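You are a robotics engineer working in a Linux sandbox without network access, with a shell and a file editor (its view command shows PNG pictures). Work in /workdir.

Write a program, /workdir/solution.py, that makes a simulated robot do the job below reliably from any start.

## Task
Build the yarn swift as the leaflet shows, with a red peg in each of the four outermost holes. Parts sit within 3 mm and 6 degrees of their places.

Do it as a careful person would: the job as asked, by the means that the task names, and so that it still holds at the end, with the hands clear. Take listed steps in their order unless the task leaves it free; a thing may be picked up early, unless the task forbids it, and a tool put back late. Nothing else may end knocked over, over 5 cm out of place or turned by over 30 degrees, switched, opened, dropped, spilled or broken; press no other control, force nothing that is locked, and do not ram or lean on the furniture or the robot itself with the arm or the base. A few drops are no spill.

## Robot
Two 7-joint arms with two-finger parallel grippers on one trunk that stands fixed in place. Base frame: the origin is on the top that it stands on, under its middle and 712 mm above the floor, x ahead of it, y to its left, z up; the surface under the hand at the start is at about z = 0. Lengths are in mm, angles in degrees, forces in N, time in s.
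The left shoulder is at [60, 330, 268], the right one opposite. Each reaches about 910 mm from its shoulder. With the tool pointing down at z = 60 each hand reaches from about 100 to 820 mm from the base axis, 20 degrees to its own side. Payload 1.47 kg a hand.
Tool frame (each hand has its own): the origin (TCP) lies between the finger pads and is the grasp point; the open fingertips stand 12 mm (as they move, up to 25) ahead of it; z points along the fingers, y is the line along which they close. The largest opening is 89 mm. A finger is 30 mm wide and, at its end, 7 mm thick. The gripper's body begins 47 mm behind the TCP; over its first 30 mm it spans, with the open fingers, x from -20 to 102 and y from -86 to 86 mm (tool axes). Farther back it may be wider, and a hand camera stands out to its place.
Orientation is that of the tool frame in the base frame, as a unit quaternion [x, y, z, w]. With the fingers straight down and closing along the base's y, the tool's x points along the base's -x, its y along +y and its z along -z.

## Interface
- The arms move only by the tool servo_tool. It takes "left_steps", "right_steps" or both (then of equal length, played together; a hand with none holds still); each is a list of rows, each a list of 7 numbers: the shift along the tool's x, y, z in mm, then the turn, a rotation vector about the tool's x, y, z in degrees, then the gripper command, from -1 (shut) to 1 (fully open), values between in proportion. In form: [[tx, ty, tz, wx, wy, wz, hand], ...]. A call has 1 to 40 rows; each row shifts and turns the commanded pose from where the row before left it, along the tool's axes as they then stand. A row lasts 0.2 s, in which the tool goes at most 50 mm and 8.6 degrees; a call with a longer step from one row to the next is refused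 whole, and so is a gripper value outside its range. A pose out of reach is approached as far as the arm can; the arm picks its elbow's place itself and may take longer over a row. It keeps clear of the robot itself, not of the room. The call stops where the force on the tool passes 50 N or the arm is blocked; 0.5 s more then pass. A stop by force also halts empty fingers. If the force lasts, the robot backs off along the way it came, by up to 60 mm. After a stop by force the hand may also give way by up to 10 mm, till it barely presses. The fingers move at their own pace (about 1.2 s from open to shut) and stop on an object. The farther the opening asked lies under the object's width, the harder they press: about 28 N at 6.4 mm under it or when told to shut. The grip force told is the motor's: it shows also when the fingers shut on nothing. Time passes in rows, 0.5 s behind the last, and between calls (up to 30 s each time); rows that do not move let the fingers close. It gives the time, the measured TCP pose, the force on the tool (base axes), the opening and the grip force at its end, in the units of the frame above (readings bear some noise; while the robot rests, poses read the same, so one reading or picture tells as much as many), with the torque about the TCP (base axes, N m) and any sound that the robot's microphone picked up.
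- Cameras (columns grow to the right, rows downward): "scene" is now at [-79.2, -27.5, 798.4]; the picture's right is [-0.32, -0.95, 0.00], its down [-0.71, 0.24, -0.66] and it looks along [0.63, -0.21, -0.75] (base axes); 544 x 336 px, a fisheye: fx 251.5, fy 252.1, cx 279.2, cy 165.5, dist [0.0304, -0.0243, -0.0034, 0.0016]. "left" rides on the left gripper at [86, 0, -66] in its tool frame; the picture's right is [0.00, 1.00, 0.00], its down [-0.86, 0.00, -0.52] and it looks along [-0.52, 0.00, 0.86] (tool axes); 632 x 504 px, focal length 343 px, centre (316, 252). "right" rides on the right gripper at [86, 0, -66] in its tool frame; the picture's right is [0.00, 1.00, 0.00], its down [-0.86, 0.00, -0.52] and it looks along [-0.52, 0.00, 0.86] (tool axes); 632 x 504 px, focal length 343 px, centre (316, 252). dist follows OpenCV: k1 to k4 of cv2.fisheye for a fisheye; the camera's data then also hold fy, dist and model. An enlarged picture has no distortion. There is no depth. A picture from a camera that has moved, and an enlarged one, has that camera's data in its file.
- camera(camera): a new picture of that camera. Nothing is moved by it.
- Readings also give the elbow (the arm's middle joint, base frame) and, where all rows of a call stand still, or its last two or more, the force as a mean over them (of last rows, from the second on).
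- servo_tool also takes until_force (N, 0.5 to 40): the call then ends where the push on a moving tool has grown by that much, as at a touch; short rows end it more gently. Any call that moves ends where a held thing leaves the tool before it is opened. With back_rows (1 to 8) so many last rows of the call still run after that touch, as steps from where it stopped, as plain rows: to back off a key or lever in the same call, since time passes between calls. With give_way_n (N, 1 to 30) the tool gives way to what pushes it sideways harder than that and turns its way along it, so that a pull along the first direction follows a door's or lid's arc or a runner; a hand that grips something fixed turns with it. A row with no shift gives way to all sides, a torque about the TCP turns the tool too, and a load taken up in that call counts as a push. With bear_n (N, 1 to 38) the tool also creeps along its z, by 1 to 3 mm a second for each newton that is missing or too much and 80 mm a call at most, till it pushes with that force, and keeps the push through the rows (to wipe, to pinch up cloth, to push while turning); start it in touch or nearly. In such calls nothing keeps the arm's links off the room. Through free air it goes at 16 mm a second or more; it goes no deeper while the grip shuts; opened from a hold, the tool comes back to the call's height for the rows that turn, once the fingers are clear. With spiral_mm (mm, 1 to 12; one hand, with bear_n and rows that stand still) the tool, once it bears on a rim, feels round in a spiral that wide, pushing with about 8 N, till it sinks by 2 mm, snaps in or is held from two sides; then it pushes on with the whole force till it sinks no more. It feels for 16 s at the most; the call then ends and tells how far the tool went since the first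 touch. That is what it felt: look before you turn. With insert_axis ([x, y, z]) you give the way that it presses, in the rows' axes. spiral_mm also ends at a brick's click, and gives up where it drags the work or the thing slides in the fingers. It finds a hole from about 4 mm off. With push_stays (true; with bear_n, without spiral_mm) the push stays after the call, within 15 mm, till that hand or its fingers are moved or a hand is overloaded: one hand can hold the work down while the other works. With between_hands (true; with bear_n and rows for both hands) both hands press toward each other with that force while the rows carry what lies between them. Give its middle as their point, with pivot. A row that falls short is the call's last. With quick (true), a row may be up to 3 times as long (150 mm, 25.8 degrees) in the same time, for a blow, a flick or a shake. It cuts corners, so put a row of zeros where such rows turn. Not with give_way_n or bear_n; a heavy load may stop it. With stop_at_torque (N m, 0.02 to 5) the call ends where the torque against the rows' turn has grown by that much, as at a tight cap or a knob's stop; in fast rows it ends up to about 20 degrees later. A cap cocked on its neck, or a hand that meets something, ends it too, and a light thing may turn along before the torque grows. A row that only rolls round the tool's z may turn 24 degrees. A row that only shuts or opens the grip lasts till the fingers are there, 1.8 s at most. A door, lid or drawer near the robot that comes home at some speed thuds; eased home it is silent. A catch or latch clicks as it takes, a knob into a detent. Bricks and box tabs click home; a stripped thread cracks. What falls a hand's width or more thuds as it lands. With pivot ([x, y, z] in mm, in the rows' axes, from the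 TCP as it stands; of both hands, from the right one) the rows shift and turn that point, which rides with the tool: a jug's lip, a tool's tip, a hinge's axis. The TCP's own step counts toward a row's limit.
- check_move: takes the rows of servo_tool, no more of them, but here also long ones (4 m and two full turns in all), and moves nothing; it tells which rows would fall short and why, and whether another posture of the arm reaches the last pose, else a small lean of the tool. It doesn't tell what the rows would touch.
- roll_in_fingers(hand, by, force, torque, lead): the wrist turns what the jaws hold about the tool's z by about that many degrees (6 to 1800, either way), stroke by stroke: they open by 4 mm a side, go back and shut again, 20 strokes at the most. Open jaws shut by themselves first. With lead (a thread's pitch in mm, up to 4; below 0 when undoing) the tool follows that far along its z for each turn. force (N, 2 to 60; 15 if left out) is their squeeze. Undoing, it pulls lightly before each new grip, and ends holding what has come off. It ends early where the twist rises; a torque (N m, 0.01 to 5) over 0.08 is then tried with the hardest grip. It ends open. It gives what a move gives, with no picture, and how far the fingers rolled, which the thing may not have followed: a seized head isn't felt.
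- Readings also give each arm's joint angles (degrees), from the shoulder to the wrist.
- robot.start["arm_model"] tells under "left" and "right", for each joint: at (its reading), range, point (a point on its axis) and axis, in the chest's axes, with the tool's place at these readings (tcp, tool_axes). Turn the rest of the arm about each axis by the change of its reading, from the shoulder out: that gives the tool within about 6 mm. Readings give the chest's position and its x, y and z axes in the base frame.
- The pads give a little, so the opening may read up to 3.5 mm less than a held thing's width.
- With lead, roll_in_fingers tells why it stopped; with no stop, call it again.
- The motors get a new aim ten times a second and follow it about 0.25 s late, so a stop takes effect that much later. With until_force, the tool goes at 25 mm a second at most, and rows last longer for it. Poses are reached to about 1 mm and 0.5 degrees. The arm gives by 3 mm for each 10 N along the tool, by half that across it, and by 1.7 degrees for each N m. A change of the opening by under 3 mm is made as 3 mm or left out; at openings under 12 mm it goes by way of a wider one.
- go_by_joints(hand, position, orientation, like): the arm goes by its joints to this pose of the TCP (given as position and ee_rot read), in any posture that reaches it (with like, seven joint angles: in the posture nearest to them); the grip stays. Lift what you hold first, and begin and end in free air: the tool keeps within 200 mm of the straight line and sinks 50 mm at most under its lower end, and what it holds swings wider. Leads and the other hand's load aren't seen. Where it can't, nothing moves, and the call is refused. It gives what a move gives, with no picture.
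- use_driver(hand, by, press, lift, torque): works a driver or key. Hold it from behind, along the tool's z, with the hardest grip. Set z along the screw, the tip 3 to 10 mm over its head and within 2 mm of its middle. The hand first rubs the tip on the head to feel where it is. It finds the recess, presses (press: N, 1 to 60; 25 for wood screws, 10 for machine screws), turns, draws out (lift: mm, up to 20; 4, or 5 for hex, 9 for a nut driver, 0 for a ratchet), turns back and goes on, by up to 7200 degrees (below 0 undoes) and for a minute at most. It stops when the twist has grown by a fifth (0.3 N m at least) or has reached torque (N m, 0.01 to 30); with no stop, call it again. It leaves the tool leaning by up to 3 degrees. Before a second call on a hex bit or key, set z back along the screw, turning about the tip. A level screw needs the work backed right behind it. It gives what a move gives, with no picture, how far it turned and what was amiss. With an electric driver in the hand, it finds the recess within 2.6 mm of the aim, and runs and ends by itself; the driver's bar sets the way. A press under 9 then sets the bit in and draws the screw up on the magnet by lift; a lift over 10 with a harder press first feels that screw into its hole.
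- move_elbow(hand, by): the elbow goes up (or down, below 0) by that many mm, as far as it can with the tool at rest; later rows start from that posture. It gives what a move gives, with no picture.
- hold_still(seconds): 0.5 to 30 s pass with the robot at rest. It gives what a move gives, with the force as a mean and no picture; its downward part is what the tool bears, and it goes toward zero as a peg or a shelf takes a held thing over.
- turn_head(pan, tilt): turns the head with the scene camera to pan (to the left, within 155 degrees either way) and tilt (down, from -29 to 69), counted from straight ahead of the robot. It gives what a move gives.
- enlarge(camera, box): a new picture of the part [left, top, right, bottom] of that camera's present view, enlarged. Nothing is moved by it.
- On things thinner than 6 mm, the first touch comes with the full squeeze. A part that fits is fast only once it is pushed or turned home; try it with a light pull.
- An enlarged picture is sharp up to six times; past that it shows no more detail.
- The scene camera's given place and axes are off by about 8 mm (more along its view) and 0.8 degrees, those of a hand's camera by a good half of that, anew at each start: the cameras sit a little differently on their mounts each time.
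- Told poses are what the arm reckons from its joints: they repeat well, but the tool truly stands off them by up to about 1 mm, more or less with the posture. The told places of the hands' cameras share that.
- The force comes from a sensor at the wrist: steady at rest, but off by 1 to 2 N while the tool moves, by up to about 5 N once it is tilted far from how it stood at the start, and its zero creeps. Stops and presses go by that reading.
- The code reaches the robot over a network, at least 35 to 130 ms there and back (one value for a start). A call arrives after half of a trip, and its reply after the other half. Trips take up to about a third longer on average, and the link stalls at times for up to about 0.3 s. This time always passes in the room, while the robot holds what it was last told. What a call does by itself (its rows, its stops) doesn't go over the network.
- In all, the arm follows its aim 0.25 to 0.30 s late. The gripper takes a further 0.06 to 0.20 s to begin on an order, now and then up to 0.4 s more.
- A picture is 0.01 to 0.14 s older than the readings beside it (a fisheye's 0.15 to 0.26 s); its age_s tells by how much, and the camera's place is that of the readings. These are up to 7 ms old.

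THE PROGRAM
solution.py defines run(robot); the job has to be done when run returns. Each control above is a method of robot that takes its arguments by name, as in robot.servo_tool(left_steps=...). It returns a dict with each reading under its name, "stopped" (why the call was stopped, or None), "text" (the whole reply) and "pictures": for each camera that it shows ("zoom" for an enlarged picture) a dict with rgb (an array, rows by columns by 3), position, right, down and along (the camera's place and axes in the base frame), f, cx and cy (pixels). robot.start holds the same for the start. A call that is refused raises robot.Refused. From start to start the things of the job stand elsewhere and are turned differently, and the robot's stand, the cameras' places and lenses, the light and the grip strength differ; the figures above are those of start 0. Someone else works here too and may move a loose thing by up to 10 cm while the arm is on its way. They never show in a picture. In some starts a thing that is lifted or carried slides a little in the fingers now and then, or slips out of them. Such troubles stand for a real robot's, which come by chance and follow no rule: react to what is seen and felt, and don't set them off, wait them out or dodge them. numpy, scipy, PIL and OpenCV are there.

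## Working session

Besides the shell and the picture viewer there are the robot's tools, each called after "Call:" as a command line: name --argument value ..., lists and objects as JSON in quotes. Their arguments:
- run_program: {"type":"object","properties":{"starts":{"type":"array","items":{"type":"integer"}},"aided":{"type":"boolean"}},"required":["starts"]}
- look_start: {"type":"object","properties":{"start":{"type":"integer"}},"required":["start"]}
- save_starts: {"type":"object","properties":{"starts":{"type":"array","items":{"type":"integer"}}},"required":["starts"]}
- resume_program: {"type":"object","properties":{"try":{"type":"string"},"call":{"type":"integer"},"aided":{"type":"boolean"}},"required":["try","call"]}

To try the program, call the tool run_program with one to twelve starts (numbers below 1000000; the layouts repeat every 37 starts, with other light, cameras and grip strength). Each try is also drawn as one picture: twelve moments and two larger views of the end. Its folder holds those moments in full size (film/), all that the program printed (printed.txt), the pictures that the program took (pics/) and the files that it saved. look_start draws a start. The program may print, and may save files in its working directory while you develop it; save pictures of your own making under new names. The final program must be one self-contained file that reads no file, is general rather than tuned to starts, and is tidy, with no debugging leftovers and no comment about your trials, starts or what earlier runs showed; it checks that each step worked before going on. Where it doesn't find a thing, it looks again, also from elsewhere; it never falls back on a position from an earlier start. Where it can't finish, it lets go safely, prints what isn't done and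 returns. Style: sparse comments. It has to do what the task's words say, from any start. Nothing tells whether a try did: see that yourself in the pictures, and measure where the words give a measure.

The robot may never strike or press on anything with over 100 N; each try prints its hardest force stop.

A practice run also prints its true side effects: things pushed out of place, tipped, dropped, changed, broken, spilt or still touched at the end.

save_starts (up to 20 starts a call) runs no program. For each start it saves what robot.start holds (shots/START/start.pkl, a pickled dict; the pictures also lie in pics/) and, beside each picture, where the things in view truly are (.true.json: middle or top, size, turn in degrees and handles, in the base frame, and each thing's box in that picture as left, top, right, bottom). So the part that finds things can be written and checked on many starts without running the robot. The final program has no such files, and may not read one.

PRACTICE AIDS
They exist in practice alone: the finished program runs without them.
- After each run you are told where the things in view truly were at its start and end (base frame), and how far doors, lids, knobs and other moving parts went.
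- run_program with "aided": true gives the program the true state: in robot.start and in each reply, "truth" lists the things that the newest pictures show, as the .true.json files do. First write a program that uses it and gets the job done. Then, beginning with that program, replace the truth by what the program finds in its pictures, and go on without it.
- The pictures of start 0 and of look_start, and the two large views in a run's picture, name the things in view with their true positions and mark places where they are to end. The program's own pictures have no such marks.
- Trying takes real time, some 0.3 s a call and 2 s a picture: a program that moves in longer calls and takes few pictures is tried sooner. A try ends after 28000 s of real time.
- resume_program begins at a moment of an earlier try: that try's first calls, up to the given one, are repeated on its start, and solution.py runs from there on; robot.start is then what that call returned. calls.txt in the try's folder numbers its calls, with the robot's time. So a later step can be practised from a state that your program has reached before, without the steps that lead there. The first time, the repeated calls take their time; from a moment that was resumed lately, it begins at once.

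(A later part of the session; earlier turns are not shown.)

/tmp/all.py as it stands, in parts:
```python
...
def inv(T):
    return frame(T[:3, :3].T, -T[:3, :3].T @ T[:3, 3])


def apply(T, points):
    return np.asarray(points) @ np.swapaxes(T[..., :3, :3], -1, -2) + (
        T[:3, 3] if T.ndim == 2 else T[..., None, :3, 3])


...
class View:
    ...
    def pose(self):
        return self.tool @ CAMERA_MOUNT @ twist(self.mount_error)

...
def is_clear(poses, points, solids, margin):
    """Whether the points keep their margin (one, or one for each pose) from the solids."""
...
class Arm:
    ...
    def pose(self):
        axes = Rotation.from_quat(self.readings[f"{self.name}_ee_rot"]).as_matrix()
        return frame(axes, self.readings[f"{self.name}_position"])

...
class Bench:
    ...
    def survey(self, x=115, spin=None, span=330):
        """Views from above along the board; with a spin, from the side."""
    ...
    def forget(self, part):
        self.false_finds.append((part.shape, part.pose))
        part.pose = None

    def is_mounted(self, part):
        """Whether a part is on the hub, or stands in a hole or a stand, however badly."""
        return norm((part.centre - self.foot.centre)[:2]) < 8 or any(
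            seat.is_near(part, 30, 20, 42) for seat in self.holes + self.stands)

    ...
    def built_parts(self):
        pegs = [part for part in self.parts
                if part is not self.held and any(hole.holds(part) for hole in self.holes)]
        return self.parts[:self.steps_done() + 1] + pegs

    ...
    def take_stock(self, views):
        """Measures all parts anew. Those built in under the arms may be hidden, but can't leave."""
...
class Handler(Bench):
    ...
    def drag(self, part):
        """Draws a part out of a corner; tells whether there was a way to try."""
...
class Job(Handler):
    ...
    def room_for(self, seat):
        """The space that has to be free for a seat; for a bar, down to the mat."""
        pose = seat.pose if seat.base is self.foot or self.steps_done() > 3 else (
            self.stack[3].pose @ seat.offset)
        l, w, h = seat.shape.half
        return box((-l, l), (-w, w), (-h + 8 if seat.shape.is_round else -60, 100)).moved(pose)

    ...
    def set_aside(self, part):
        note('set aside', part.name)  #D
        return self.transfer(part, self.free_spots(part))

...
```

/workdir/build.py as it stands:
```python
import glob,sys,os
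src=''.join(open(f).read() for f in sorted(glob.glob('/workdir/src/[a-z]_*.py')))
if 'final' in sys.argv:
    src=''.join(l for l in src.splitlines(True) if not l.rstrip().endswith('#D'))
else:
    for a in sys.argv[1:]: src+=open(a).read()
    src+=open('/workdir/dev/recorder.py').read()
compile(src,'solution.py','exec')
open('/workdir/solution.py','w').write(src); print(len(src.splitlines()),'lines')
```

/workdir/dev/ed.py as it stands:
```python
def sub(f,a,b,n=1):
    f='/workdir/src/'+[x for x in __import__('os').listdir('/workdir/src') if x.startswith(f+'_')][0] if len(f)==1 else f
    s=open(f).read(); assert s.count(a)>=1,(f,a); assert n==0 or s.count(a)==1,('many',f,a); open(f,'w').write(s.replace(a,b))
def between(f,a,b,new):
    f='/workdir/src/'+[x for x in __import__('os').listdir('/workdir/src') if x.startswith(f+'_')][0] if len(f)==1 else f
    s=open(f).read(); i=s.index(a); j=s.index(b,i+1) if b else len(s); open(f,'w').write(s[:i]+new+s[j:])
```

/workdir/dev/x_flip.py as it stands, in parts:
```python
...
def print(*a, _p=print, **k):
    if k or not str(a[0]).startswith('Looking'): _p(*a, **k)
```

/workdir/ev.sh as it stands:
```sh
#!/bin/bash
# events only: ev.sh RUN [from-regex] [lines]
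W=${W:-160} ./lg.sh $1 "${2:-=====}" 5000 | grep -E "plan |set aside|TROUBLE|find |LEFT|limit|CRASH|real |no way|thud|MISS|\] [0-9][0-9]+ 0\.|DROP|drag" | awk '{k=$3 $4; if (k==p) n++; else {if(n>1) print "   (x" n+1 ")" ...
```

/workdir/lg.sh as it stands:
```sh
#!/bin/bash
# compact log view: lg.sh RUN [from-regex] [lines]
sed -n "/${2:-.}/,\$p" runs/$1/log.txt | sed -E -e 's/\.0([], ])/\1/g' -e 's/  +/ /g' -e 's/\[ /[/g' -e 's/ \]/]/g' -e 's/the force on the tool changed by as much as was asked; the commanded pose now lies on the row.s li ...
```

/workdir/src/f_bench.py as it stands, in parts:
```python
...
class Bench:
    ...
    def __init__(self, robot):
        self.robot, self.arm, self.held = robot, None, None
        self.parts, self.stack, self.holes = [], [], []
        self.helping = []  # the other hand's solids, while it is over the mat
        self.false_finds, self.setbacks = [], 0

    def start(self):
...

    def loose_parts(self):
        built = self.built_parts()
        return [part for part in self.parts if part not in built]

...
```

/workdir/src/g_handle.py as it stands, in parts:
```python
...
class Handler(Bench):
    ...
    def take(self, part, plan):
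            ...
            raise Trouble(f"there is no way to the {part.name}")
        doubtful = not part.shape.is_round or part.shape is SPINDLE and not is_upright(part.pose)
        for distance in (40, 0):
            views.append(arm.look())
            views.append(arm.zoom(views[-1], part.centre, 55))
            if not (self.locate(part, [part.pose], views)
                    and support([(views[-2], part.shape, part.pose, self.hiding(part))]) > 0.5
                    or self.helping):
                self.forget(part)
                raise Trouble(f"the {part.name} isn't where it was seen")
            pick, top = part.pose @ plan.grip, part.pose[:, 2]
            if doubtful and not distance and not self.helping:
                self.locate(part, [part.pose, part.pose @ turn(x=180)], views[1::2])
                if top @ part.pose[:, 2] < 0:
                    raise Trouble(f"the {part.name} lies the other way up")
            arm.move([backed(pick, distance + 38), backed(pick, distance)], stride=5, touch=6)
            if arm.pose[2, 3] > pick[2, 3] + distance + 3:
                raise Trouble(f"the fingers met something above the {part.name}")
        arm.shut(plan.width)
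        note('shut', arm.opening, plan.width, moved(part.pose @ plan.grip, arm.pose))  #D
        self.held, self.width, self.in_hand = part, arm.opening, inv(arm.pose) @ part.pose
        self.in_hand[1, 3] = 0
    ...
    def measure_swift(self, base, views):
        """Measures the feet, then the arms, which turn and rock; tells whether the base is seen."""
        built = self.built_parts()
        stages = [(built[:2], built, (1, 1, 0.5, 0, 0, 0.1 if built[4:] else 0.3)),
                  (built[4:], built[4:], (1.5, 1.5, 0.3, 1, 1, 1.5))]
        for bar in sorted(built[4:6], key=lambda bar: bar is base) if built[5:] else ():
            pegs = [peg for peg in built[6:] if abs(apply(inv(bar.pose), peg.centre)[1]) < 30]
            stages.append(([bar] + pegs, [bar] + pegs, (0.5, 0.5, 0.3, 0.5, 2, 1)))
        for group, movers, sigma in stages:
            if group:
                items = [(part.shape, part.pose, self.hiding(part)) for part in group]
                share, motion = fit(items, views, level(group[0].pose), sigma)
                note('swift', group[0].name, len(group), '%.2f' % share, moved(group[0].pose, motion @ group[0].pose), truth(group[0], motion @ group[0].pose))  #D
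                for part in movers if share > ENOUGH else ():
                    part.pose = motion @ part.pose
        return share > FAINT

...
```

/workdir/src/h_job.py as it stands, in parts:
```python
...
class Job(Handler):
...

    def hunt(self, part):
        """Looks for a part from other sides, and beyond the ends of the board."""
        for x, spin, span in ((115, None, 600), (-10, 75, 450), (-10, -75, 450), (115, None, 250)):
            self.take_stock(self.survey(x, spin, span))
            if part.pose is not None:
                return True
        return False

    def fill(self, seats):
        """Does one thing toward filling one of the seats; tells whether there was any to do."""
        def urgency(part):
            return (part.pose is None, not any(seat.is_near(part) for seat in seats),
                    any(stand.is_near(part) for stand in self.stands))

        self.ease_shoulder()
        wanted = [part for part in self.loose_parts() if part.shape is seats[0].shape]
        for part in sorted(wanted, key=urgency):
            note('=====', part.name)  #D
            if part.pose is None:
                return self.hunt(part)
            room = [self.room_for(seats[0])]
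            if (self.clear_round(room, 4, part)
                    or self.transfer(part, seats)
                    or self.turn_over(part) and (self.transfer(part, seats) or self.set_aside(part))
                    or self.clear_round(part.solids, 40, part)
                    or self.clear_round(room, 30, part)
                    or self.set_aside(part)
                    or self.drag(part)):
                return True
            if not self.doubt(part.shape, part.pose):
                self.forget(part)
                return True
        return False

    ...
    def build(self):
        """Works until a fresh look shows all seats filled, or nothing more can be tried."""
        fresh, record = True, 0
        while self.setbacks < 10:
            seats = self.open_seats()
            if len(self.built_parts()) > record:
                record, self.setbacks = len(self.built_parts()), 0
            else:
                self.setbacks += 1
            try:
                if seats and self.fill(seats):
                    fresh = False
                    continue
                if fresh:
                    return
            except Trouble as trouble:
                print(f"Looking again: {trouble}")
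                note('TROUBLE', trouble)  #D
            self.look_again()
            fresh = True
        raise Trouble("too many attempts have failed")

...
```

```bash
cd /workdir && cmp solution.py dev/final_058.py; sed -n '/^class Part/,/^def loose_play/p' src/f_bench.py; sed -n '/^def grips/,/^def alike/p;/def jitter/,/def plan/p;/def drags/,/def station/p;/def turn_over/,$p' src/g_handle.py | grep -v '#D$'; awk 'NR>=356 && NR<=375' runs/058_start127/calls.txt | tr '\n' ';'
```

```text
class Part:
    def __init__(self, name, shape, pose=None):
        self.name, self.shape, self.pose = name, shape, pose

    @property
    def solids(self):
        return [] if self.pose is None else [s.moved(self.pose) for s in self.shape.solids]

    @property
    def centre(self):
        return self.pose[:3, 3]


def level(pose):
    return shift(*pose[:3, 3]) @ turn(z=heading(pose[:, 0]))


class Seat:
    """A place for a part: on which other part, how placed on that, and how far it slides in."""

    def __init__(self, shape, base, offset, depth=0, beside=()):
        self.shape, self.base, self.offset, self.depth = shape, base, offset, depth
        self.beside = list(beside)

    def turned(self, symmetry):
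        return Seat(self.shape, self.base, self.offset @ symmetry, self.depth, self.beside)

    @property
    def pose(self):
        if self.base is None:
            return self.offset
        if self.base.pose is None:
            return None
        pose = level(self.base.pose) @ self.offset
        return lifted(pose, (self.base.pose @ self.offset - pose)[2, 3])

    def is_near(self, part, across=8.0, along=100.0, tilt=20.0):
        if part.shape is not self.shape or part.pose is None or self.pose is None:
            return False
        off = inv(self.pose if self.base is None else self.base.pose @ self.offset) @ part.pose
        upright = abs(off[2, 2]) if self.shape is COLLAR else off[2, 2]
        return norm(off[:2, 3]) < across and abs(off[2, 3]) < along \
            and upright > np.cos(np.radians(tilt))

    def holds(self, part):
        along = 4.0 if self.shape is PEG else 2.5
        tilt = 8.0 if self.shape is TEAL_ARM else 5.0  # a single peg may tip it
        return self.is_near(part, 4.5, along, tilt) and (self.shape.is_round or abs(
            wrap(heading(part.pose[:, 0]) - heading(self.pose[:, 0]), 180)) < 20)

    def leaning(self):
        """Poses of a pin that stands askew here."""
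        tip = shift(z=self.shape.half[2])
        return [self.pose @ inv(tip) @ shift(z=tilt / 3) @ turn(z=way) @ turn(x=tilt) @ tip
                for tilt in range(6, 40, 4) for way in range(0, 360, 10)]


def loose_play(shape):
def grips(shape, pose):
    """Ways to hold a shape as it lies: cost, tool pose and the width between the fingers."""
    axes, leans, rolls = pose[:3, :3], (0, 15, 30, -15, -30), (0,)

    def pinch(origin, along, yaw, pitch, width, depth):
        corner = np.clip(pitch / 3, -15, 15)
        rise = (15 - abs(corner)) * abs(np.sin(np.radians(pitch)))
        return (origin @ tool_pose((along, 0, rise - depth), yaw, pitch)
                @ shift(-corner, 0, -finger_reach(width)))

    if shape.is_round and abs(axes[2, 2]) > 0.5:
        origin = pose @ turn(x=0 if axes[2, 2] > 0 else 180)
        width = 2 * shape.half[0]
        for yaw, pitch in itertools.product(range(0, 360, 15), leans):
            if shape is COLLAR:
                yield abs(pitch) / 8, pinch(origin, 0, yaw, pitch, width, 7), width
            else:
                yield abs(pitch) / 8, origin @ tool_pose((0, 0, 33), yaw, pitch), width
        if abs(axes[2, 2]) > 0.9:
            return
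    if shape.is_round:
        along, across = axes[:, 2], unit(np.cross(UP, axes[:, 2]))
        width, height = 2 * shape.half[0], shape.half[0]
        spots = (0,) if shape is COLLAR else (26, *range(-40, 47, 12))
        leans, gaps, rolls = leans + (45, -45), (1.5, height - 2.5), (0, 15, -15)
    else:
        k = 1 if abs(axes[2, 1]) < abs(axes[2, 2]) else 2
        along, across = axes[:, 0], axes[:, k] * np.sign(np.cross(axes[:, 0], axes[:, k])[2])
        width, height = 2 * shape.half[k], shape.half[3 - k]
        spots = [side * (shape.half[1] + d) for d in range(23, int(0.7 * shape.half[0]), 15)
                 for side in (-1, 1)]
        gaps = (2.5, 6, height)
    origin = frame(np.column_stack([along, across, np.cross(along, across)]), pose[:3, 3])
    for spot, yaw, pitch, gap in itertools.product(spots, (0, 180), leans, gaps):
        if shape is PEG:
            width = 2 * np.interp(spot + np.arange(-15, 16), *shape.profile.T[::-1]).max()
        depth = min(height - gaps[0], height - gap + abs(pitch) / 12)
        for roll in rolls if gap == gaps[-1] else (0,):
            yield (abs(pitch) / 6 + abs(roll) / 4 + abs(abs(spot) - abs(spots[0])) / 8 + gap / 2,
                   pinch(origin @ turn(x=roll), spot, yaw, pitch, width, depth), width)


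def alike(shape):
    def jitter(self):
        """A chance cost that keeps a choice which fails from being made over and over."""
        return 3 * max(0, self.setbacks - 1) * RANDOM.random()

    def picks(self, part, pose):
        """Cost, tool pose, width and spare opening of each grip that has room if a part lies so."""
        solids = self.obstacles(part) + self.helping
        for cost, pick, width in grips(part.shape, pose):
            cost += self.arm.strain(pick) + self.jitter()
            if np.isfinite(cost) and is_clear([pick], hand_points(width), self.ground + solids, 0):
                way_in = [backed(pick, distance) for distance in range(0, 81, 16)]
                for cramp, (spare, margin) in enumerate(FINGER_ROOM):
                    hand = hand_points(width + spare)
                    if (is_clear([pick], hand, self.ground, 0)
                            and is_clear(way_in, hand, solids, margin)):
                        yield cost + 1.5 * cramp, pick, width, spare
                        break

    def plan(self, part, seats):
    def drags(self, part):
        """Paths on which a corner of the shut fingers draws a part to where it has more grips."""
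        shape, solids = part.shape, self.obstacles(part) + self.ground
        body, slides = apply(part.pose, shape.body), []
        for way, distance in itertools.product(range(0, 360, 15), (30, 70, 140)):
            slide = [shift(*apply(turn(z=way), X) * d) for d in range(0, distance + 1, 10)]
            if is_clear(slide[1:], body, solids, -3):
                count = len(list(itertools.islice(self.picks(part, slide[-1] @ part.pose), 30)))
                if count > 1:
                    slides.append((distance / 30 - count / 6 + self.jitter(), slide))
        for _, slide in sorted(slides, key=lambda option: option[0]):
            for pitch, spot, yaw in itertools.product((30, -30), (0, 0.5, -0.5), range(0, 360, 20)):
                top = apply(part.pose, shape.axis * shape.half * spot)
                top[2] = body[norm((body - top)[:, :2]) < 12, 2].max()
                press = tool_pose(top, yaw, pitch) @ shift(-pitch / 2, 0, -finger_reach(0))
                path = column(press, 80)[::-1] + [step @ press for step in slide]
                path += column(path[-1], 80)
                if (max(map(self.arm.strain, (press, path[-1]))) < 8
                        and is_clear(path, hand_points(0), solids, 1.5)):
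                    yield path

    def drag(self, part):
        """Draws a part out of a corner; tells whether there was a way to try."""
        arm = self.arm
        for path in itertools.islice(self.drags(part), 0, 40, 4):
            arm.set_fingers(0)
            if self.travel(self.free_routes(path[0], 0), path, 45):
                if arm.move([lifted(path[0], -50), lifted(path[0], -86)], stride=3, touch=4):
                    pressing = lifted(arm.pose, -1.5)
                    arm.move([pressing, path[-1] @ inv(path[0]) @ pressing], stride=4, touch=14)
                arm.move([lifted(arm.pose, 80)], stride=15)
                self.take_stock(self.survey())
                return True
        return False

    def station(self, roll=0, radius=555, height=230, lean=90):
    def turn_over(self, part):
        """Leaves a part right way up in the other hand; tells whether there was a way to try."""
        is_pin = part.shape in (PEG, SPINDLE)
        upright = level(self.station() @ turn(y=-90)) @ (
            shift(12, 0, 28) if is_pin else shift(part.shape.half[0] - 10))
        for before, after in itertools.permutations((0, 90, -90), 2):
            if part.shape is not COLLAR and is_pin == (after == 0):
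                offered = self.station(before) @ inv(self.station(after)) @ upright
                plan = self.plan(part, [Seat(part.shape, None, offered, 0,
                                             hand_solids(self.station(before), 50))])
                if plan:
                    self.fetch(part, plan)
                    self.hand_over(plan.seat, before, after)
                    return True
        return False
356 496.4 s enlarge;357 499.8 s servo_tool;358 499.8 s camera;359 499.9 s enlarge;360 509.2 s servo_tool;361 516.4 s servo_tool;362 516.4 s camera;363 516.5 s enlarge;364 520.0 s servo_tool;365 520.0 s camera;366 520.0 s enlarge;367 522.7 s servo_tool;368 523.9 s servo_tool;369 523.9 s camera;370 524.0 s enlarge;371 525.8 s servo_tool;372 527.8 s servo_tool;373 527.9 s camera;374 527.9 s enlarge;375 529.9 s move_elbow;
```

```bash
cd /workdir && python - <<'E'
exec(open('dev/ed.py').read())
sub('f',"        self.false_finds, self.setbacks = [], 0\n","        self.false_finds = []\n        self.most_built = self.setbacks = self.undoings = 0\n")
sub('f',"    def loose_parts(self):","""    def pegs_in(self, bar):
        return [peg for peg in self.built_parts()[6:]
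                if abs(apply(inv(bar.pose), peg.centre)[1]) < 30]

    def loose_parts(self):""")
sub('g',"""            pegs = [peg for peg in built[6:] if abs(apply(inv(bar.pose), peg.centre)[1]) < 30]
            stages.append(([bar] + pegs, [bar] + pegs, (0.5, 0.5, 0.3, 0.5, 2, 1)))
""","""            group = [bar] + self.pegs_in(bar)
            stages.append((group, group, (0.5, 0.5, 0.3, 0.5, 2, 1)))
""")
sub('h',"    def hunt(self, part):","""    def uncover(self, part):
        \"\"\"Takes the pegs and the arms off again, as far as needed to get at a part under them.\"\"\"
        bars, room = self.built_parts()[4:6], [self.room_for(seat) for seat in self.stack[3:]]
        if (not bars or self.undoings == 2 or self.is_mounted(part)
                or is_clear([part.pose], part.shape.body, room, 90)):
            return False
        print(f"Taking the swift apart: a {part.name} lies under its arms")
        self.undoings, self.most_built = self.undoings + 1, 0
        if all(map(self.set_aside, sum(sorted(map(self.pegs_in, bars), key=len), []))):
            for bar in reversed(bars):
                if not self.set_aside(bar) or self.set_aside(part) or self.drag(part):
                    break
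        return True

    def hunt(self, part):""")
sub('h',"""                self.forget(part)
                return True
        return False
""","""                self.forget(part)
                return True
            if self.uncover(part):
                return True
        return False
""")
sub('h',"fresh, record = True, 0","fresh = True")
sub('h',"""> record:
                record, self.setbacks""","""> self.most_built:
                self.most_built, self.setbacks""")
E
cat > dev/x_under.py <<'E'


# resume on a built stack: preset its poses
_list_parts = Job.list_parts
def _preset(self):
    _list_parts(self)
    for seat, part in zip(self.stack, self.parts[1:]):
        part.pose = seat.pose
    for seat, part in zip(self.holes, self.parts[6:]):
        part.pose = seat.pose
Job.list_parts = _preset
E
python build.py dev/x_under.py
```

```text
2071 lines
```

Call:
resume_program --try "058_start127" --call 375 --aided true

```text
start 127: the program ran to its end; ended at 1351 s after 619 calls; force stops 0; side effects: none; picture: runs/063_start127/film.png
truly, at the start (base frame, mm): swift cross foot middle [363.0, -15.0, 18.0], turned -91.0 degrees; swift collar middle [305.0, -134.0, 17.0], turned 74.0 degrees; plain swift arm middle [163.0, -112.0, 15.0], turned -89.0 degrees; teal swift arm middle [114.0, -642.0, 14.0], turned 99.0 degrees; swift peg middle [255.0, -580.0, 53.0], turned -90.0 degrees; swift peg middle [255.0, -665.0, 53.0], turned -90.0 degrees; swift peg middle [345.0, -580.0, 53.0], turned -90.0 degrees; swift peg middle [345.0, -665.0, 53.0], turned -90.0 degrees; jute pouch middle [635.0, -93.0, 310.0], turned -90.0 degrees; twine roll middle [623.0, -333.0, 246.0], turned -90.0 degrees; twine roll middle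 [623.0, -333.0, 322.0], turned -90.0 degrees; yarn swift leaflet middle [510.0, -350.0, 133.0], turned -90.0 degrees; sealed crayon case middle [625.0, 136.0, 422.0], turned -90.0 degrees; twine roll middle [623.0, -397.0, 246.0], turned -90.0 degrees; big clear tub middle [623.0, -397.0, 296.0], turned -90.0 degrees; twine roll middle [623.0, -397.0, 322.0], turned -90.0 degrees
truly, at the end (base frame, mm): swift cross foot middle [285.0, -350.0, 18.0], turned -180.0 degrees; swift spindle middle [286.0, -350.0, 54.0], turned -146.0 degrees; swift collar middle [285.0, -351.0, 41.0], turned 18.0 degrees; plain swift arm middle [286.0, -350.0, 61.0], turned 136.0 degrees; teal swift arm middle [286.0, -350.0, 61.0], turned -135.0 degrees; swift peg middle [171.0, -467.0, 103.0], turned 63.0 degrees; swift peg middle [402.0, -232.0, 99.0], turned -13.0 degrees; swift peg middle [168.0, -235.0, 101.0], turned 19.0 degrees; swift peg middle [404.0, -465.0, 101.0], turned -61.0 degrees; coloured pencil middle [610.0, -701.0, 308.0], turned -133.0 degrees; coloured pencil middle [617.0, -671.0, 307.0], turned 117.0 degrees; coloured pencil middle [616.0, -728.0, 307.0], turned -155.0 degrees; paper towel roll middle [590.0, 433.0, 302.0], turned 90.0 degrees; coloured pencil middle [623.0, -714.0, 305.0], turned 143.0 degrees; jute pouch middle [635.0, -692.0, 310.0], turned -90.0 degrees; coloured pencil middle [654.0, -683.0, 310.0], turned -10.0 degrees
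truly, parts that move: left socket flap turns from 0 (shut) to 95 (open) degrees: -0 at the start, -0 to -0 on the way, -0 at the end
Taking the swift apart: a peg lies under its arms
The yarn swift is built.
```

```bash
cd /workdir && cp dev/final_058.py solution.py && W=130 ./ev.sh 063_start127 . 70 | grep -v MISS
```

```text
[28 565] find peg 8 0.85 T [168 -236 101] -1.0/0 e[170.7 -46.5 -60.1]
[28 565] no plan peg 0 0 0.0
[28 565] no plan peg 0 0 0.0
   (x3)
[28 565] set aside peg
[28 565] no plan peg 0 0 0.0
[37 592] no way
[49 606] no way
[49 606] find peg 10 0.50 T [332 -294 26] 131.0/103 e[-11.8 -10.6 7.]
[57 619] find peg 10 0.48 T [332 -294 26] 131.0/103 e[4.5 10.5 11.9]
[65 628] find peg 10 0.48 T [332 -294 26] 131.0/103 e[4.5 10.5 11.9]
[89 656] find peg 8 0.70 T [332 -294 26] 131.0/103 e[2.8 -4.5 -9.1]
[97 669] find peg 8 0.45 T [332 -294 26] 131.0/103 e[-0.3 56.5 47.]
[105 678] find peg 8 0.44 T [332 -294 26] 131.0/103 e[6.1 49.4 36.5]
[142 720] find peg 8 0.57 T [332 -294 26] 131.0/103 e[-7.9 6.3 -11.5]
[150 732] find peg 8 0.42 T [332 -294 26] 131.0/103 e[-5.6 7.2 -0.6]
[173 757] find peg 10 0.74 T [332 -294 26] 131.0/103 e[1.1 3. 2.9]
[181 769] no plan peg 0 0 0.0
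[181 769] no plan peg 0 0 0.0
   (x3)
[181 769] set aside peg
[181 769] no plan peg 0 0 0.0
[182 776] no way
[202 789] no way
[202 789] find peg 8 0.42 T [332 -294 26] 131.0/103 e[-0.8 1.8 5.5]
[210 802] no plan peg 0 0 0.0
[210 802] no plan peg 0 0 0.0
   (x3)
[210 802] set aside peg
[210 802] no plan peg 0 0 0.0
[210 802] set aside peg
[211 802] plan peg 4.2 0 24 [0.2 0.1 45.] [-51.6 176.2 135.3 -83.5 14.3 1.9] [-52.3 316.6 86. -52.8 11.9 9.1] z 180
[249 856] set aside peg
[250 856] plan peg 1.2 0 24 [-0.1 -0. 45.] [-21.7 368.9 134.1 66.6 0.1 -0.2] [-41.4 378.5 86. 56.4 0. 0.] z 179
[285 895] set aside peg
[286 895] plan peg 4.3 0 24 [0.1 0. 45.] [41.2 143.1 133.9 33.9 -16.4 25.4] [-60. 387.2 86. 29.9 -15. 26.] z 224
[318 937] set aside teal arm
[319 937] plan teal arm 4.2 0 24 [0.1 0.1 65.] [3.7 263.5 78.4 41.5 -0.3 0.3] [-57.4 518.3 27.1 57.3 -0. -0.] z 163
[350 978] set aside peg
[351 978] plan peg 7.1 0 24 [0. 0. 30.] [5.2 261.5 64.9 43.6 -4.7 5.] [36.7 316.2 40.6 24. 0.7 -16.] z 95
[383 1014] plan teal arm 1.4 0 24 [0. 0. 30.] [-58.8 510.2 26.2 58.9 -0.1 0.1] [1.5 252.5 79. 44.1 -0. -0.] z 166
[414 1060] no plan peg 185 0 0.0
[414 1060] no plan peg 185 9 0.0
[415 1060] plan peg 0.8 0 24 [0. 0. 30.] [39.6 369.5 33. 20.5 0.6 -1.6] [30.3 334.4 245.5 -5.3 0. -0.] z 63
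[442 1105] plan peg 1.9 0 24 [0. 0. 30.] [31.4 280.7 291. -36.4 8.9 12.1] [-51.7 174.5 135.3 -38.2 9.3 11.8] z 321
   (x5)
[619 1351] real 842 cpu 127 pictures 265
```

```bash
cd /workdir; sed -n '/def inspect/,/def is_mounted/p' src/f_bench.py | grep -v '#D$'; W=120 ./ev.sh 063_start127 "442 1105" 30 | tail -8; grep -h "\] find " runs/0{36,37,38,39,40,43,48,55,57}_*/log.txt | awk '{for(i=1;i<=NF;i++) if ($i ~ /^0\.[0-9][0-9]$/ && $i<0.6 && $i>0.3) {print; break}}' | sed -E 's/ +/ /g' | cut -c1-110 | head -20
```

```text
    def inspect(self, part, guess, far_views):
        """Looks from near by, if the hand gets there, whether a part lies as guessed."""
        arm, centre, views = self.arm, guess[:3, 3], []
        offset = (centre - arm.base) * (1, 1, 0)
        x, y, _ = arm.base + unit(offset) * np.clip(norm(offset), 220, 620)
        for aside, spin in itertools.product((0, 100), (45, -45, 0, 110, -110)):
            spot = np.array([min(x + aside, self.board[0, 3] + 115), y, 200])
            if len(views) < 2 and self.go(tool_pose(spot, heading(spot - arm.base) + spin)):
                views.append(arm.zoom(arm.look(), centre, part.shape.half.max() + 25))
        return self.locate(part, [guess, guess @ turn(x=180)], views or far_views,
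                           loose_play(part.shape), least=0.68)

    def find(self, part, views):
        """Searches the views for a part: first where it belongs, then however it may lie."""
        shape = part.shape
        seats = [seat for seat in self.stack + self.holes + self.stands
                 if seat.shape is shape and seat.pose is not None
                 and not any(map(seat.is_near, self.parts))]
        yaws = range(-15, 16, 3) if shape is PLAIN_ARM else (0,)
        if self.locate(part, [seat.pose @ turn(z=yaw) for seat in seats for yaw in yaws], views):
            return
        twins = [solid for other in self.parts if other.shape.colour == shape.colour
                 for solid in other.solids]
        evidence = [Evidence(view, shape.colour, self.tint, self.things(), self.fixtures + twins)
                    for view in views]
        corners = np.array([(-90, -650), (600, 650)]) + (0, self.board[1, 3])
        guesses = search(shape, evidence, lying(shape, evidence, *corners))
        if shape is PEG:
            guesses += search(shape, evidence, [pose for seat in seats for pose in seat.leaning()])
        if shape is not COLLAR:
            guesses += [guess @ turn(x=180) for guess in guesses]
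        if shape is SPINDLE:
            guesses += search_by_top(shape, evidence, *corners)
        bearers = self.hiding() + self.ground
        found = [(share, pose) for share, pose in self.fits(part, guesses, views, loose_play(shape))
                 if share > 0.35 and not is_clear([pose], shape.body, bearers, 8)
                 and is_clear([pose], np.zeros((1, 3)), self.keep_out, -10)]
        for _ in range(min(3, len(found))):
            share, pose = max(((share - self.doubt(shape, pose), pose) for share, pose in found),
                              key=lambda result: result[0])
            if share > SURE and shape is not SPINDLE:
                part.pose = pose
            if part.pose is not None or share < 0.2 or self.inspect(part, pose, views):
                return
            self.false_finds.append((shape, pose))

    def doubt(self, shape, pose):
        return 0.3 * any(other is shape and norm(place[:3, 3] - pose[:3, 3]) < 8
                         for other, place in self.false_finds)

    def forget(self, part):
        self.false_finds.append((part.shape, part.pose))
        part.pose = None

    def is_mounted(self, part):
[442 1105] plan peg 1.9 0 24 [0. 0. 30.] [31.4 280.7 291. -36.4 8.9 12.1] [-51.7 174.5 135.3 -38.2 9.3 11.8] z 321
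[485 1167] plan peg 0 0 24 [0. 0. 45.] [-41.4 379.6 85.7 26.3 -0.1 0.1] [15.9 356.3 130.3 29. -0. 0.] z 206
   (x4)
[619 1351] real 842 cpu 127 pictures 265
[448 709] find plain arm 8 0.56 T [287.0, -352.0, 64.0] -44.0/11 e[ 21.6 -20.9 -5.1]
[456 729] find plain arm 8 0.36 T [287.0, -352.0, 64.0] -44.0/11 e[ 116.4 -113. -20.1]
[28 46] find plain arm 8 0.57 T [115.0, 453.0, 15.0] 7.0/2 e[-152.1 -56.4 73.9]
[28 46] find plain arm 8 0.41 T [115.0, 453.0, 15.0] 7.0/2 e[ 4.2 0.7 -1.3]
[86 155] find cross foot 8 0.35 T [279.0, -245.0, 35.0] -167.0/26 e[125.8 30.6 4.8]
[28 48] find plain arm 8 0.48 T [77.0, -63.0, 12.0] -102.0/3 e[-1.9 0.4 -1.3]
[28 48] find plain arm 8 0.48 T [77.0, -63.0, 12.0] -102.0/3 e[-1.9 0.4 -1.3]
[131 212] find plain arm 8 0.48 T [77.0, -63.0, 12.0] -102.0/3 e[-1.8 0.4 -1.7]
[131 212] find plain arm 8 0.48 T [77.0, -63.0, 12.0] -102.0/3 e[-1.8 0.4 -1.7]
[131 212] find plain arm 8 0.48 T [77.0, -63.0, 12.0] -102.0/3 e[-1.8 0.4 -1.7]
[176 301] find plain arm 8 0.53 T [77.0, -63.0, 12.0] -102.0/3 e[-1.4 0.6 -1.6]
[176 301] find plain arm 8 0.53 T [77.0, -63.0, 12.0] -102.0/3 e[-1.4 0.6 -1.6]
[176 301] find plain arm 8 0.53 T [77.0, -63.0, 12.0] -102.0/3 e[-1.4 0.6 -1.6]
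[191 330] find plain arm 8 0.49 T [77.0, -63.0, 12.0] -102.0/3 e[-0.3 0.1 0.3]
[191 330] find plain arm 8 0.49 T [77.0, -63.0, 12.0] -102.0/3 e[-0.3 0.1 0.3]
[191 330] find plain arm 8 0.49 T [77.0, -63.0, 12.0] -102.0/3 e[-0.3 0.1 0.3]
[207 365] find plain arm 8 0.42 T [77.0, -63.0, 12.0] -102.0/3 e[ 346.7 -384.1 57.7]
[231 408] find plain arm 8 0.58 T [77.0, -63.0, 12.0] -102.0/3 e[-0.8 -0. -0.3]
[231 408] find plain arm 8 0.58 T [77.0, -63.0, 12.0] -102.0/3 e[-0.8 -0. -0.3]
[247 444] find plain arm 8 0.36 T [77.0, -63.0, 12.0] -102.0/3 e[-8.6 1.3 -7.8]
```

```bash
cd /workdir && python - <<'E'
exec(open('dev/ed.py').read())
between('h',"    def uncover(self, part):","    def hunt(self, part):","""    def uncover(self, part):
        \"\"\"Takes off the pegs and the arms to get at a part that was seen under them before.\"\"\"
        def is_under(pose):
            room = [self.room_for(seat) for seat in self.stack[3:]]
            return pose[2, 3] < 48 and not is_clear([pose], part.shape.body, room, 90)

        bars = self.built_parts()[4:6]
        seen = any(shape is part.shape and is_under(pose) for shape, pose in self.false_finds)
        if not (bars and seen and self.undoings < 2 and (part.pose is None or is_under(part.pose))):
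            return False
        print(f"Taking the arms off again to get at a {part.name}")
        self.undoings, self.most_built, self.false_finds = self.undoings + 1, 0, []
        self.setbacks = 0
        if all(map(self.set_aside, sum(sorted(map(self.pegs_in, bars), key=len), []))):
            while bars and self.set_aside(bars.pop()):
                self.take_stock(self.survey())
                if part.pose is not None and (self.set_aside(part) or self.drag(part)):
                    break
        return True

""")
sub('h',"""        self.undoings, self.most_built, self.false_finds = self.undoings + 1, 0, []
        self.setbacks = 0
""","""        self.undoings += 1
        self.most_built, self.setbacks, self.false_finds = 0, 0, []
""")
sub('h',"""            if self.uncover(part):
                return True
""","")
sub('h',"                return self.hunt(part)\n","                return self.hunt(part) or self.uncover(part)\n")
sub('h',"""                    or self.drag(part)):
                return True
            if not self.doubt""","""                    or self.drag(part)
                    or self.uncover(part)):
                return True
            if not self.doubt""")
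E
python build.py dev/x_under.py; tail -3 runs/049_start97/calls.txt; cat runs/049_start97/printed.txt; awk 'NR>=224 && NR<=240' runs/049_start97/calls.txt | tr '\n' ';'; cat dev/x_drop.py
```

```text
2076 lines
774 1026.5 s servo_tool
775 1026.7 s camera
776 1026.8 s enlarge
Looking again: the peg isn't where it was put
Not done: peg.
224 322.2 s enlarge;225 324.1 s servo_tool;226 324.2 s camera;227 324.3 s enlarge;228 325.9 s servo_tool;229 327.8 s servo_tool;230 327.9 s camera;231 328.0 s enlarge;232 329.9 s servo_tool;233 330.9 s move_elbow;234 332.5 s servo_tool;235 332.6 s check_move;236 335.5 s servo_tool;237 335.6 s camera;238 335.7 s check_move;239 338.6 s servo_tool;240 338.7 s camera;
# practice only: lets go of parts on the way, to exercise the recovery
_move = Arm.move
_D = dict(rng=None, seen={})
def _drop_move(self, poses, stride=45.0, touch=None):
    j = _S['job']
    if j.held is not None and self is j.arm and stride == 30 and id(j.held) not in _D['seen']:
        if _D['rng'] is None: _D['rng'] = np.random.default_rng(int(abs(self.mount_error[0]) * 1e6))
        _D['seen'][id(j.held)] = 1
        if _D['rng'].random() < 0.55:
            k = int(_D['rng'].integers(1, len(poses)))
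            _move(self, poses[:k], 15)
            self.grip_command = float((self.opening + 14) / 44.5 - 1)
            with suppress(Trouble): _move(self, poses[k:k + 1], stride)
            self.set_fingers(0)
            note('DROP', j.held.name, self.pose[:3, 3])
            raise Trouble('test drop')
    return _move(self, poses, stride, touch)
Arm.move = _drop_move
def print(*a, _p=print, **k):
    if k or not str(a[0]).startswith('Looking'): _p(*a, **k)
```

Call:
resume_program --try "058_start127" --call 375 --aided true

```text
start 127: the program ran to its end; ended at 1164 s after 466 calls; force stops 0; side effects: none; picture: runs/064_start127/film.png
truly, at the start (base frame, mm): swift cross foot middle [363.0, -15.0, 18.0], turned -91.0 degrees; swift collar middle [305.0, -134.0, 17.0], turned 74.0 degrees; plain swift arm middle [163.0, -112.0, 15.0], turned -89.0 degrees; teal swift arm middle [114.0, -642.0, 14.0], turned 99.0 degrees; swift peg middle [255.0, -580.0, 53.0], turned -90.0 degrees; swift peg middle [255.0, -665.0, 53.0], turned -90.0 degrees; swift peg middle [345.0, -580.0, 53.0], turned -90.0 degrees; swift peg middle [345.0, -665.0, 53.0], turned -90.0 degrees; jute pouch middle [635.0, -93.0, 310.0], turned -90.0 degrees; twine roll middle [623.0, -333.0, 246.0], turned -90.0 degrees; twine roll middle [623.0, -333.0, 322.0], turned -90.0 degrees; yarn swift leaflet middle [510.0, -350.0, 133.0], turned -90.0 degrees; sealed crayon case middle [625.0, 136.0, 422.0], turned -90.0 degrees; twine roll middle [623.0, -397.0, 246.0], turned -90.0 degrees; big clear tub middle [623.0, -397.0, 296.0], turned -90.0 degrees; twine roll middle [623.0, -397.0, 322.0], turned -90.0 degrees
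truly, at the end (base frame, mm): swift cross foot middle [285.0, -350.0, 18.0], turned -180.0 degrees; swift spindle middle [285.0, -351.0, 54.0], turned -146.0 degrees; swift collar middle [284.0, -351.0, 41.0], turned 18.0 degrees; plain swift arm middle [285.0, -350.0, 61.0], turned 135.0 degrees; teal swift arm middle [285.0, -350.0, 61.0], turned -135.0 degrees; swift peg middle [169.0, -466.0, 103.0], turned 62.0 degrees; swift peg middle [402.0, -234.0, 99.0], turned 0.0 degrees; swift peg middle [168.0, -235.0, 101.0], turned -11.0 degrees; swift peg middle [403.0, -466.0, 101.0], turned -61.0 degrees; coloured pencil middle [610.0, -701.0, 308.0], turned -133.0 degrees; coloured pencil middle [617.0, -671.0, 307.0], turned 117.0 degrees; coloured pencil middle [616.0, -728.0, 307.0], turned -155.0 degrees; paper towel roll middle [590.0, 433.0, 302.0], turned 90.0 degrees; coloured pencil middle [623.0, -714.0, 305.0], turned 143.0 degrees; jute pouch middle [635.0, -692.0, 310.0], turned -90.0 degrees; coloured pencil middle [654.0, -683.0, 310.0], turned -10.0 degrees
truly, parts that move: left socket flap turns from 0 (shut) to 95 (open) degrees: -0 at the start, -0 to -0 on the way, -0 at the end
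Taking the arms off again to get at a peg
The yarn swift is built.
```

Call:
resume_program --try "049_start97" --call 235 --aided true

```text
start 97: the program ran to its end; ended at 446 s after 74 calls; force stops 0; side effects: none; picture: runs/065_start97/film.png
truly, at the start (base frame, mm): swift cross foot middle [369.0, -6.0, 18.0], turned 114.0 degrees; swift spindle middle [255.0, -50.0, 50.0], turned -90.0 degrees; swift collar middle [293.0, -170.0, 17.0], turned -19.0 degrees; plain swift arm middle [150.0, -155.0, 15.0], turned -90.0 degrees; teal swift arm middle [141.0, -616.0, 15.0], turned -96.0 degrees; swift peg middle [255.0, -580.0, 53.0], turned -90.0 degrees; swift peg middle [255.0, -665.0, 53.0], turned -90.0 degrees; swift peg middle [345.0, -580.0, 53.0], turned -90.0 degrees; swift peg middle [345.0, -665.0, 53.0], turned -90.0 degrees; jute pouch middle [635.0, -93.0, 310.0], turned -90.0 degrees; twine roll middle [623.0, -333.0, 246.0], turned -90.0 degrees; twine roll middle [623.0, -333.0, 322.0], turned -90.0 degrees; sealed crayon case middle [625.0, 136.0, 422.0], turned -90.0 degrees; yarn swift leaflet middle [510.0, -350.0, 133.0], turned -90.0 degrees; big clear tub middle [623.0, -397.0, 296.0], turned -90.0 degrees; twine roll middle [623.0, -397.0, 246.0], turned -90.0 degrees
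truly, at the end (base frame, mm): swift cross foot middle [286.0, -350.0, 18.0], turned -1.0 degrees; swift spindle middle [285.0, -349.0, 54.0], turned -150.0 degrees; swift collar middle [286.0, -349.0, 41.0], turned -68.0 degrees; plain swift arm middle [285.0, -349.0, 61.0], turned 132.0 degrees; teal swift arm middle [285.0, -349.0, 61.0], turned 41.0 degrees; swift peg middle [423.0, -216.0, 43.0], turned 27.0 degrees; swift peg middle [345.0, -580.0, 53.0], turned -90.0 degrees; swift bottom foot middle [286.0, -350.0, 18.0], turned -90.0 degrees; swift project board middle [265.0, -350.0, 14.0], turned -90.0 degrees; yarn swift leaflet middle [510.0, -350.0, 133.0], turned -90.0 degrees; paper towel roll middle [590.0, 433.0, 302.0], turned 90.0 degrees; twine roll middle [623.0, -397.0, 246.0], turned -90.0 degrees; twine roll middle [623.0, -461.0, 246.0], turned -90.0 degrees; big clear tub middle [623.0, -397.0, 296.0], turned -90.0 degrees; twine roll middle [623.0, -333.0, 246.0], turned -90.0 degrees; twine roll middle [623.0, -397.0, 322.0], turned -90.0 degrees
truly, parts that move: left socket flap turns from 0 (shut) to 95 (open) degrees: -0 at the start, -0 to -0 on the way, -0 at the end
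Stopped: the board could not be measured
Not done: all parts, the last check.
```

```bash
cd /workdir && cp dev/final_058.py solution.py && for r in 064_start127 065_start97; do W=90 ./ev.sh $r . 200 | grep -v "MISS\|(x\|no plan" | head -32; echo; done
```

```text
[51 601] find peg 10 0.67 T [168 -236 101] -1.0/0 e[170.1 -45.4 -57.2]
[59 619] find peg 10 0.67 T [332 -294 26] 131.0/103 e[-1.3 -1.3 -0.5]
[67 628] set aside peg
[67 628] set aside peg
[68 628] plan peg 1.9 0 24 [0.1 0.1 45.] [-51.7 176.1 135.3 6.6 -2.2 15.] [-52.2 316.6 86.
[103 672] set aside peg
[104 672] plan peg 0 0 24 [0. -0. 45.] [-21.7 369.1 134.2 -23.3 0. 0.2] [-41.4 378.5 86. -
[136 707] set aside peg
[137 707] plan peg 1.9 0 24 [0.1 0. 45.] [41.2 143. 134. 3.8 -0.8 15.3] [-60. 387.3 86. -0
[166 746] set aside teal arm
[167 746] plan teal arm 2.8 0 12 [0.1 0.1 65.] [1.5 252.7 78.9 43.8 -0.3 0.3] [-58.8 510.4
[211 801] set aside peg
[212 801] plan peg 4.3 0 24 [0. 0. 30.] [11.4 297.6 42.7 37.7 -7.5 9.7] [39.4 369.6 38.8 2
[244 838] plan teal arm 1.4 0 24 [0. 0. 30.] [-58.8 510.9 27.5 58.4 -0.1 -0.3] [1.5 251.8 
[273 881] plan peg 0.8 0 24 [0. 0. 30.] [40. 368.3 33.3 20. 0.5 -1.5] [30.3 334.4 245.5 -5
[300 926] plan peg 1.9 0 24 [0. 0. 30.] [31.4 280.7 291. -36.4 8.9 12.1] [-51.9 174.7 135.
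[338 987] plan peg 0 0 24 [-0. -0. 45.] [-41.5 378.9 86.2 11.4 0.1 -0.1] [16. 355.3 130.3 
[466 1164] real 755 cpu 75 pictures 204

[74 446] real 101 cpu 18 pictures 21
```

```bash
cd /workdir; cp -r src src_bak13; W=150 ./lg.sh 065_start97 . 12; sed -n '/def calibrate/,/def follow_board/p' src/f_bench.py | tail -22
```

```text
[3 335] head [262. -345. 0.]
[18 351] mat [264. -352. 0. 0. 0. 0.] 0.8404602
[28 369] cal [-0. 0.1 -10.1 -0.1 -0.4 -0.1 0.8 1.5 0. 0. 0. 0.1] [264.8 -350.5 0. 0. 0. 0.1] [0.6 0.7 0.6] [0.4 0.3 0.5] 0.82
[28 369] cal [-0. 0.1 -10.1 -0.1 -0.4 -0.1 0.8 1.5 0. 0. 0. 0.1] [264.8 -350.5 0. 0. 0. 0.1] [0.6 0.7 0.6] [0.4 0.3 0.5] 0.82
[28 369] cal [-0. 0.1 -10.1 -0.1 -0.4 -0.1 0.8 1.5 0. 0. 0. 0.1] [264.8 -350.5 0. 0. 0. 0.1] [0.6 0.7 0.6] [0.4 0.3 0.5] 0.82
[41 390] mat [264. -352. 0. 0. 0. 0.] 0.8601844
[51 407] cal [-0.1 0.3 -10.3 -0.1 -0.4 -0.1 0.9 1.7 0. 0. 0. 0.1] [264.9 -350.3 0. 0. 0. 0.1] [0.6 0.7 0.6] [0.3 0.3 0.5] 0.81
[51 407] cal [-0.1 0.3 -10.3 -0.1 -0.4 -0.1 0.9 1.7 0. 0. 0. 0.1] [264.9 -350.3 0. 0. 0. 0.1] [0.6 0.7 0.6] [0.3 0.3 0.5] 0.81
[51 407] cal [-0.1 0.3 -10.3 -0.1 -0.4 -0.1 0.9 1.7 0. 0. 0. 0.1] [264.9 -350.3 0. 0. 0. 0.1] [0.6 0.7 0.6] [0.3 0.3 0.5] 0.81
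[64 428] mat [264. -352. 0. 0. 0. 0.] 0.85518175
[74 446] cal [0.1 0.1 -10.1 -0.1 -0.4 -0.1 0.8 1.4 0. 0. 0. 0.1] [264.8 -350.6 0. 0. 0. 0.1] [0.6 0.6 0.6] [0.4 0.3 0.5] 0.82
[74 446] cal [0.1 0.1 -10.1 -0.1 -0.4 -0.1 0.8 1.4 0. 0. 0. 0.1] [264.8 -350.6 0. 0. 0. 0.1] [0.6 0.6 0.6] [0.4 0.3 0.5] 0.82

        for ahead in (0, -12, 12) if near_views[1:] else ():
            # Seen from all round, the mount error cancels out in the board's mean place.
            x = ahead * np.eye(12)[6]
            x = np.mean([refine(x, [view], outline, (25, 10, 4), (0,) * 6 + (10, 10, 6, 0, 0, 1))
                         for view in near_views], 0)
            x[8] = 0
            x = refine(x, all_views, outline, (16, 8, 4, 1.5))
            x = refine(x, all_views, [(MAT_GRID, np.eye(4))], (1.5, 1.5))
            board = self.board @ twist(x[6:])
            grid, foot = np.transpose([[support([(view, MAT_GRID, board, ())]),
                                        support([(view, BOTTOM_FOOT, board @ JIG, ())])]
                                       for view in near_views])
            rim = support([(view, MAT_EDGE, board, ()) for view in all_views])
            note('cal', x, untwist(board), grid, foot, '%.2f' % rim)  #D
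            if grid.min() > 0.3 and rim > 0.3 and np.median(foot) > FAINT:
                self.board = board
                self.furnish()
                return True
        return False

    def follow_board(self, views):
```

```bash
cd /workdir && cat >> dev/x_under.py <<'E'
_calibrate = Job.calibrate
def _lenient(self, views):
    global FAINT
    keep, FAINT = FAINT, 0.2
    try: return _calibrate(self, views)
    finally: FAINT = keep
Job.calibrate = _lenient
E
python build.py dev/x_under.py
```

```text
2083 lines
```

Call:
resume_program --try "049_start97" --call 235 --aided true

```text
start 97: the program ran to its end; ended at 1168 s after 608 calls; force stops 0; side effects: none; picture: runs/066_start97/film.png
truly, at the start (base frame, mm): swift cross foot middle [369.0, -6.0, 18.0], turned 114.0 degrees; swift spindle middle [255.0, -50.0, 50.0], turned -90.0 degrees; swift collar middle [293.0, -170.0, 17.0], turned -19.0 degrees; plain swift arm middle [150.0, -155.0, 15.0], turned -90.0 degrees; teal swift arm middle [141.0, -616.0, 15.0], turned -96.0 degrees; swift peg middle [255.0, -580.0, 53.0], turned -90.0 degrees; swift peg middle [255.0, -665.0, 53.0], turned -90.0 degrees; swift peg middle [345.0, -580.0, 53.0], turned -90.0 degrees; swift peg middle [345.0, -665.0, 53.0], turned -90.0 degrees; jute pouch middle [635.0, -93.0, 310.0], turned -90.0 degrees; twine roll middle [623.0, -333.0, 246.0], turned -90.0 degrees; twine roll middle [623.0, -333.0, 322.0], turned -90.0 degrees; sealed crayon case middle [625.0, 136.0, 422.0], turned -90.0 degrees; yarn swift leaflet middle [510.0, -350.0, 133.0], turned -90.0 degrees; big clear tub middle [623.0, -397.0, 296.0], turned -90.0 degrees; twine roll middle [623.0, -397.0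, 246.0], turned -90.0 degrees
truly, at the end (base frame, mm): swift cross foot middle [286.0, -350.0, 18.0], turned -1.0 degrees; swift spindle middle [285.0, -350.0, 54.0], turned -147.0 degrees; swift collar middle [285.0, -350.0, 41.0], turned -68.0 degrees; plain swift arm middle [285.0, -350.0, 61.0], turned 134.0 degrees; teal swift arm middle [285.0, -350.0, 61.0], turned 44.0 degrees; swift peg middle [403.0, -236.0, 103.0], turned 3.0 degrees; swift peg middle [166.0, -465.0, 99.0], turned -94.0 degrees; swift peg middle [170.0, -232.0, 101.0], turned -16.0 degrees; swift peg middle [401.0, -468.0, 101.0], turned -61.0 degrees; coloured pencil middle [610.0, -701.0, 308.0], turned -133.0 degrees; coloured pencil middle [617.0, -671.0, 307.0], turned 117.0 degrees; coloured pencil middle [616.0, -728.0, 307.0], turned -155.0 degrees; paper towel roll middle [590.0, 433.0, 302.0], turned 90.0 degrees; jute pouch middle [635.0, -692.0, 310.0], turned -90.0 degrees; coloured pencil middle [654.0, -683.0, 310.0], turned -10.0 degrees; felt pen middle [611.0, -882.0, 305.0], turned -52.0 degrees
truly, parts that move: left socket flap turns from 0 (shut) to 95 (open) degrees: -0 at the start, -0 to -0 on the way, -0 at the end
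Taking the arms off again to get at a peg
The yarn swift is built.
```

```bash
cd /workdir && cp dev/final_058.py solution.py && W=80 ./ev.sh 066_start97 . 300 | grep -v "MISS\|(x\|no plan" | head -50
```

```text
[28 369] find peg 12 0.72 T [423 -216 43] 27.0/41 e[-2.2 -22.6 -26.5]
[36 390] find peg 12 0.42 T [423 -216 43] 27.0/41 e[-2.2 -22.6 -26.5]
[44 399] find peg 12 0.42 T [423 -216 43] 27.0/41 e[-2.2 -22.6 -26.5]
[53 408] plan peg 0 0 24 [-0. 0. 45.] [-59.8 388.2 86.4 29.8 -0. -0.1] [14.5 360
[94 470] plan peg 1.9 0 24 [0. 0. 45.] [-49.6 440.2 86.1 4.7 -1.4 15.] [-51.6 17
[183 584] no way
[195 597] no way
[195 597] find peg 8 0.60 T [422 -217 40] 25.0/47 e[-1.2 -2.7 -4.9]
[203 610] set aside peg
[203 610] set aside peg
[204 610] plan peg 0 0 24 [-0. 0. 45.] [-22. 366.9 133.6 -8.4 0. -0.2] [-52.1 31
[236 655] set aside peg
[237 655] plan peg 0 0 24 [-0.2 -0.1 45.] [15.6 354.1 135.4 14.1 0.2 -0.8] [-41.
[269 695] set aside peg
[270 695] plan peg 1.9 0 24 [-0. -0.1 45.] [-51.8 172.8 131.8 6.6 -1.3 15.1] [-5
[302 733] set aside teal arm
[303 733] plan teal arm 2.8 0 12 [-0.2 -0. 65.] [1.7 251.9 78.6 42.9 0.1 -0.8] [
[347 789] find peg 8 0.92 T [349 -249 17] 7.0/89 e[0.4 0.1 -0.7]
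[347 789] set aside peg
[348 789] plan peg 2.7 0 12 [0. 0. 30.] [10.8 295.5 32.5 81.1 -1.6 0.3] [36.5 32
[380 834] plan teal arm 1.3 0 24 [0. 0. 30.] [56.1 475.7 26.4 -55.8 0.1 -0.1] [1
[412 875] plan peg 0.8 0 24 [0. 0. 30.] [36.6 320.5 32.5 23.3 -0.4 0.9] [32.9 22
[439 921] plan peg 0.1 0 24 [0. 0. 30.] [31.4 280.7 291. -51.4 -0. 0.] [15.6 355
[608 1168] real 1105 cpu 103 pictures 273
```

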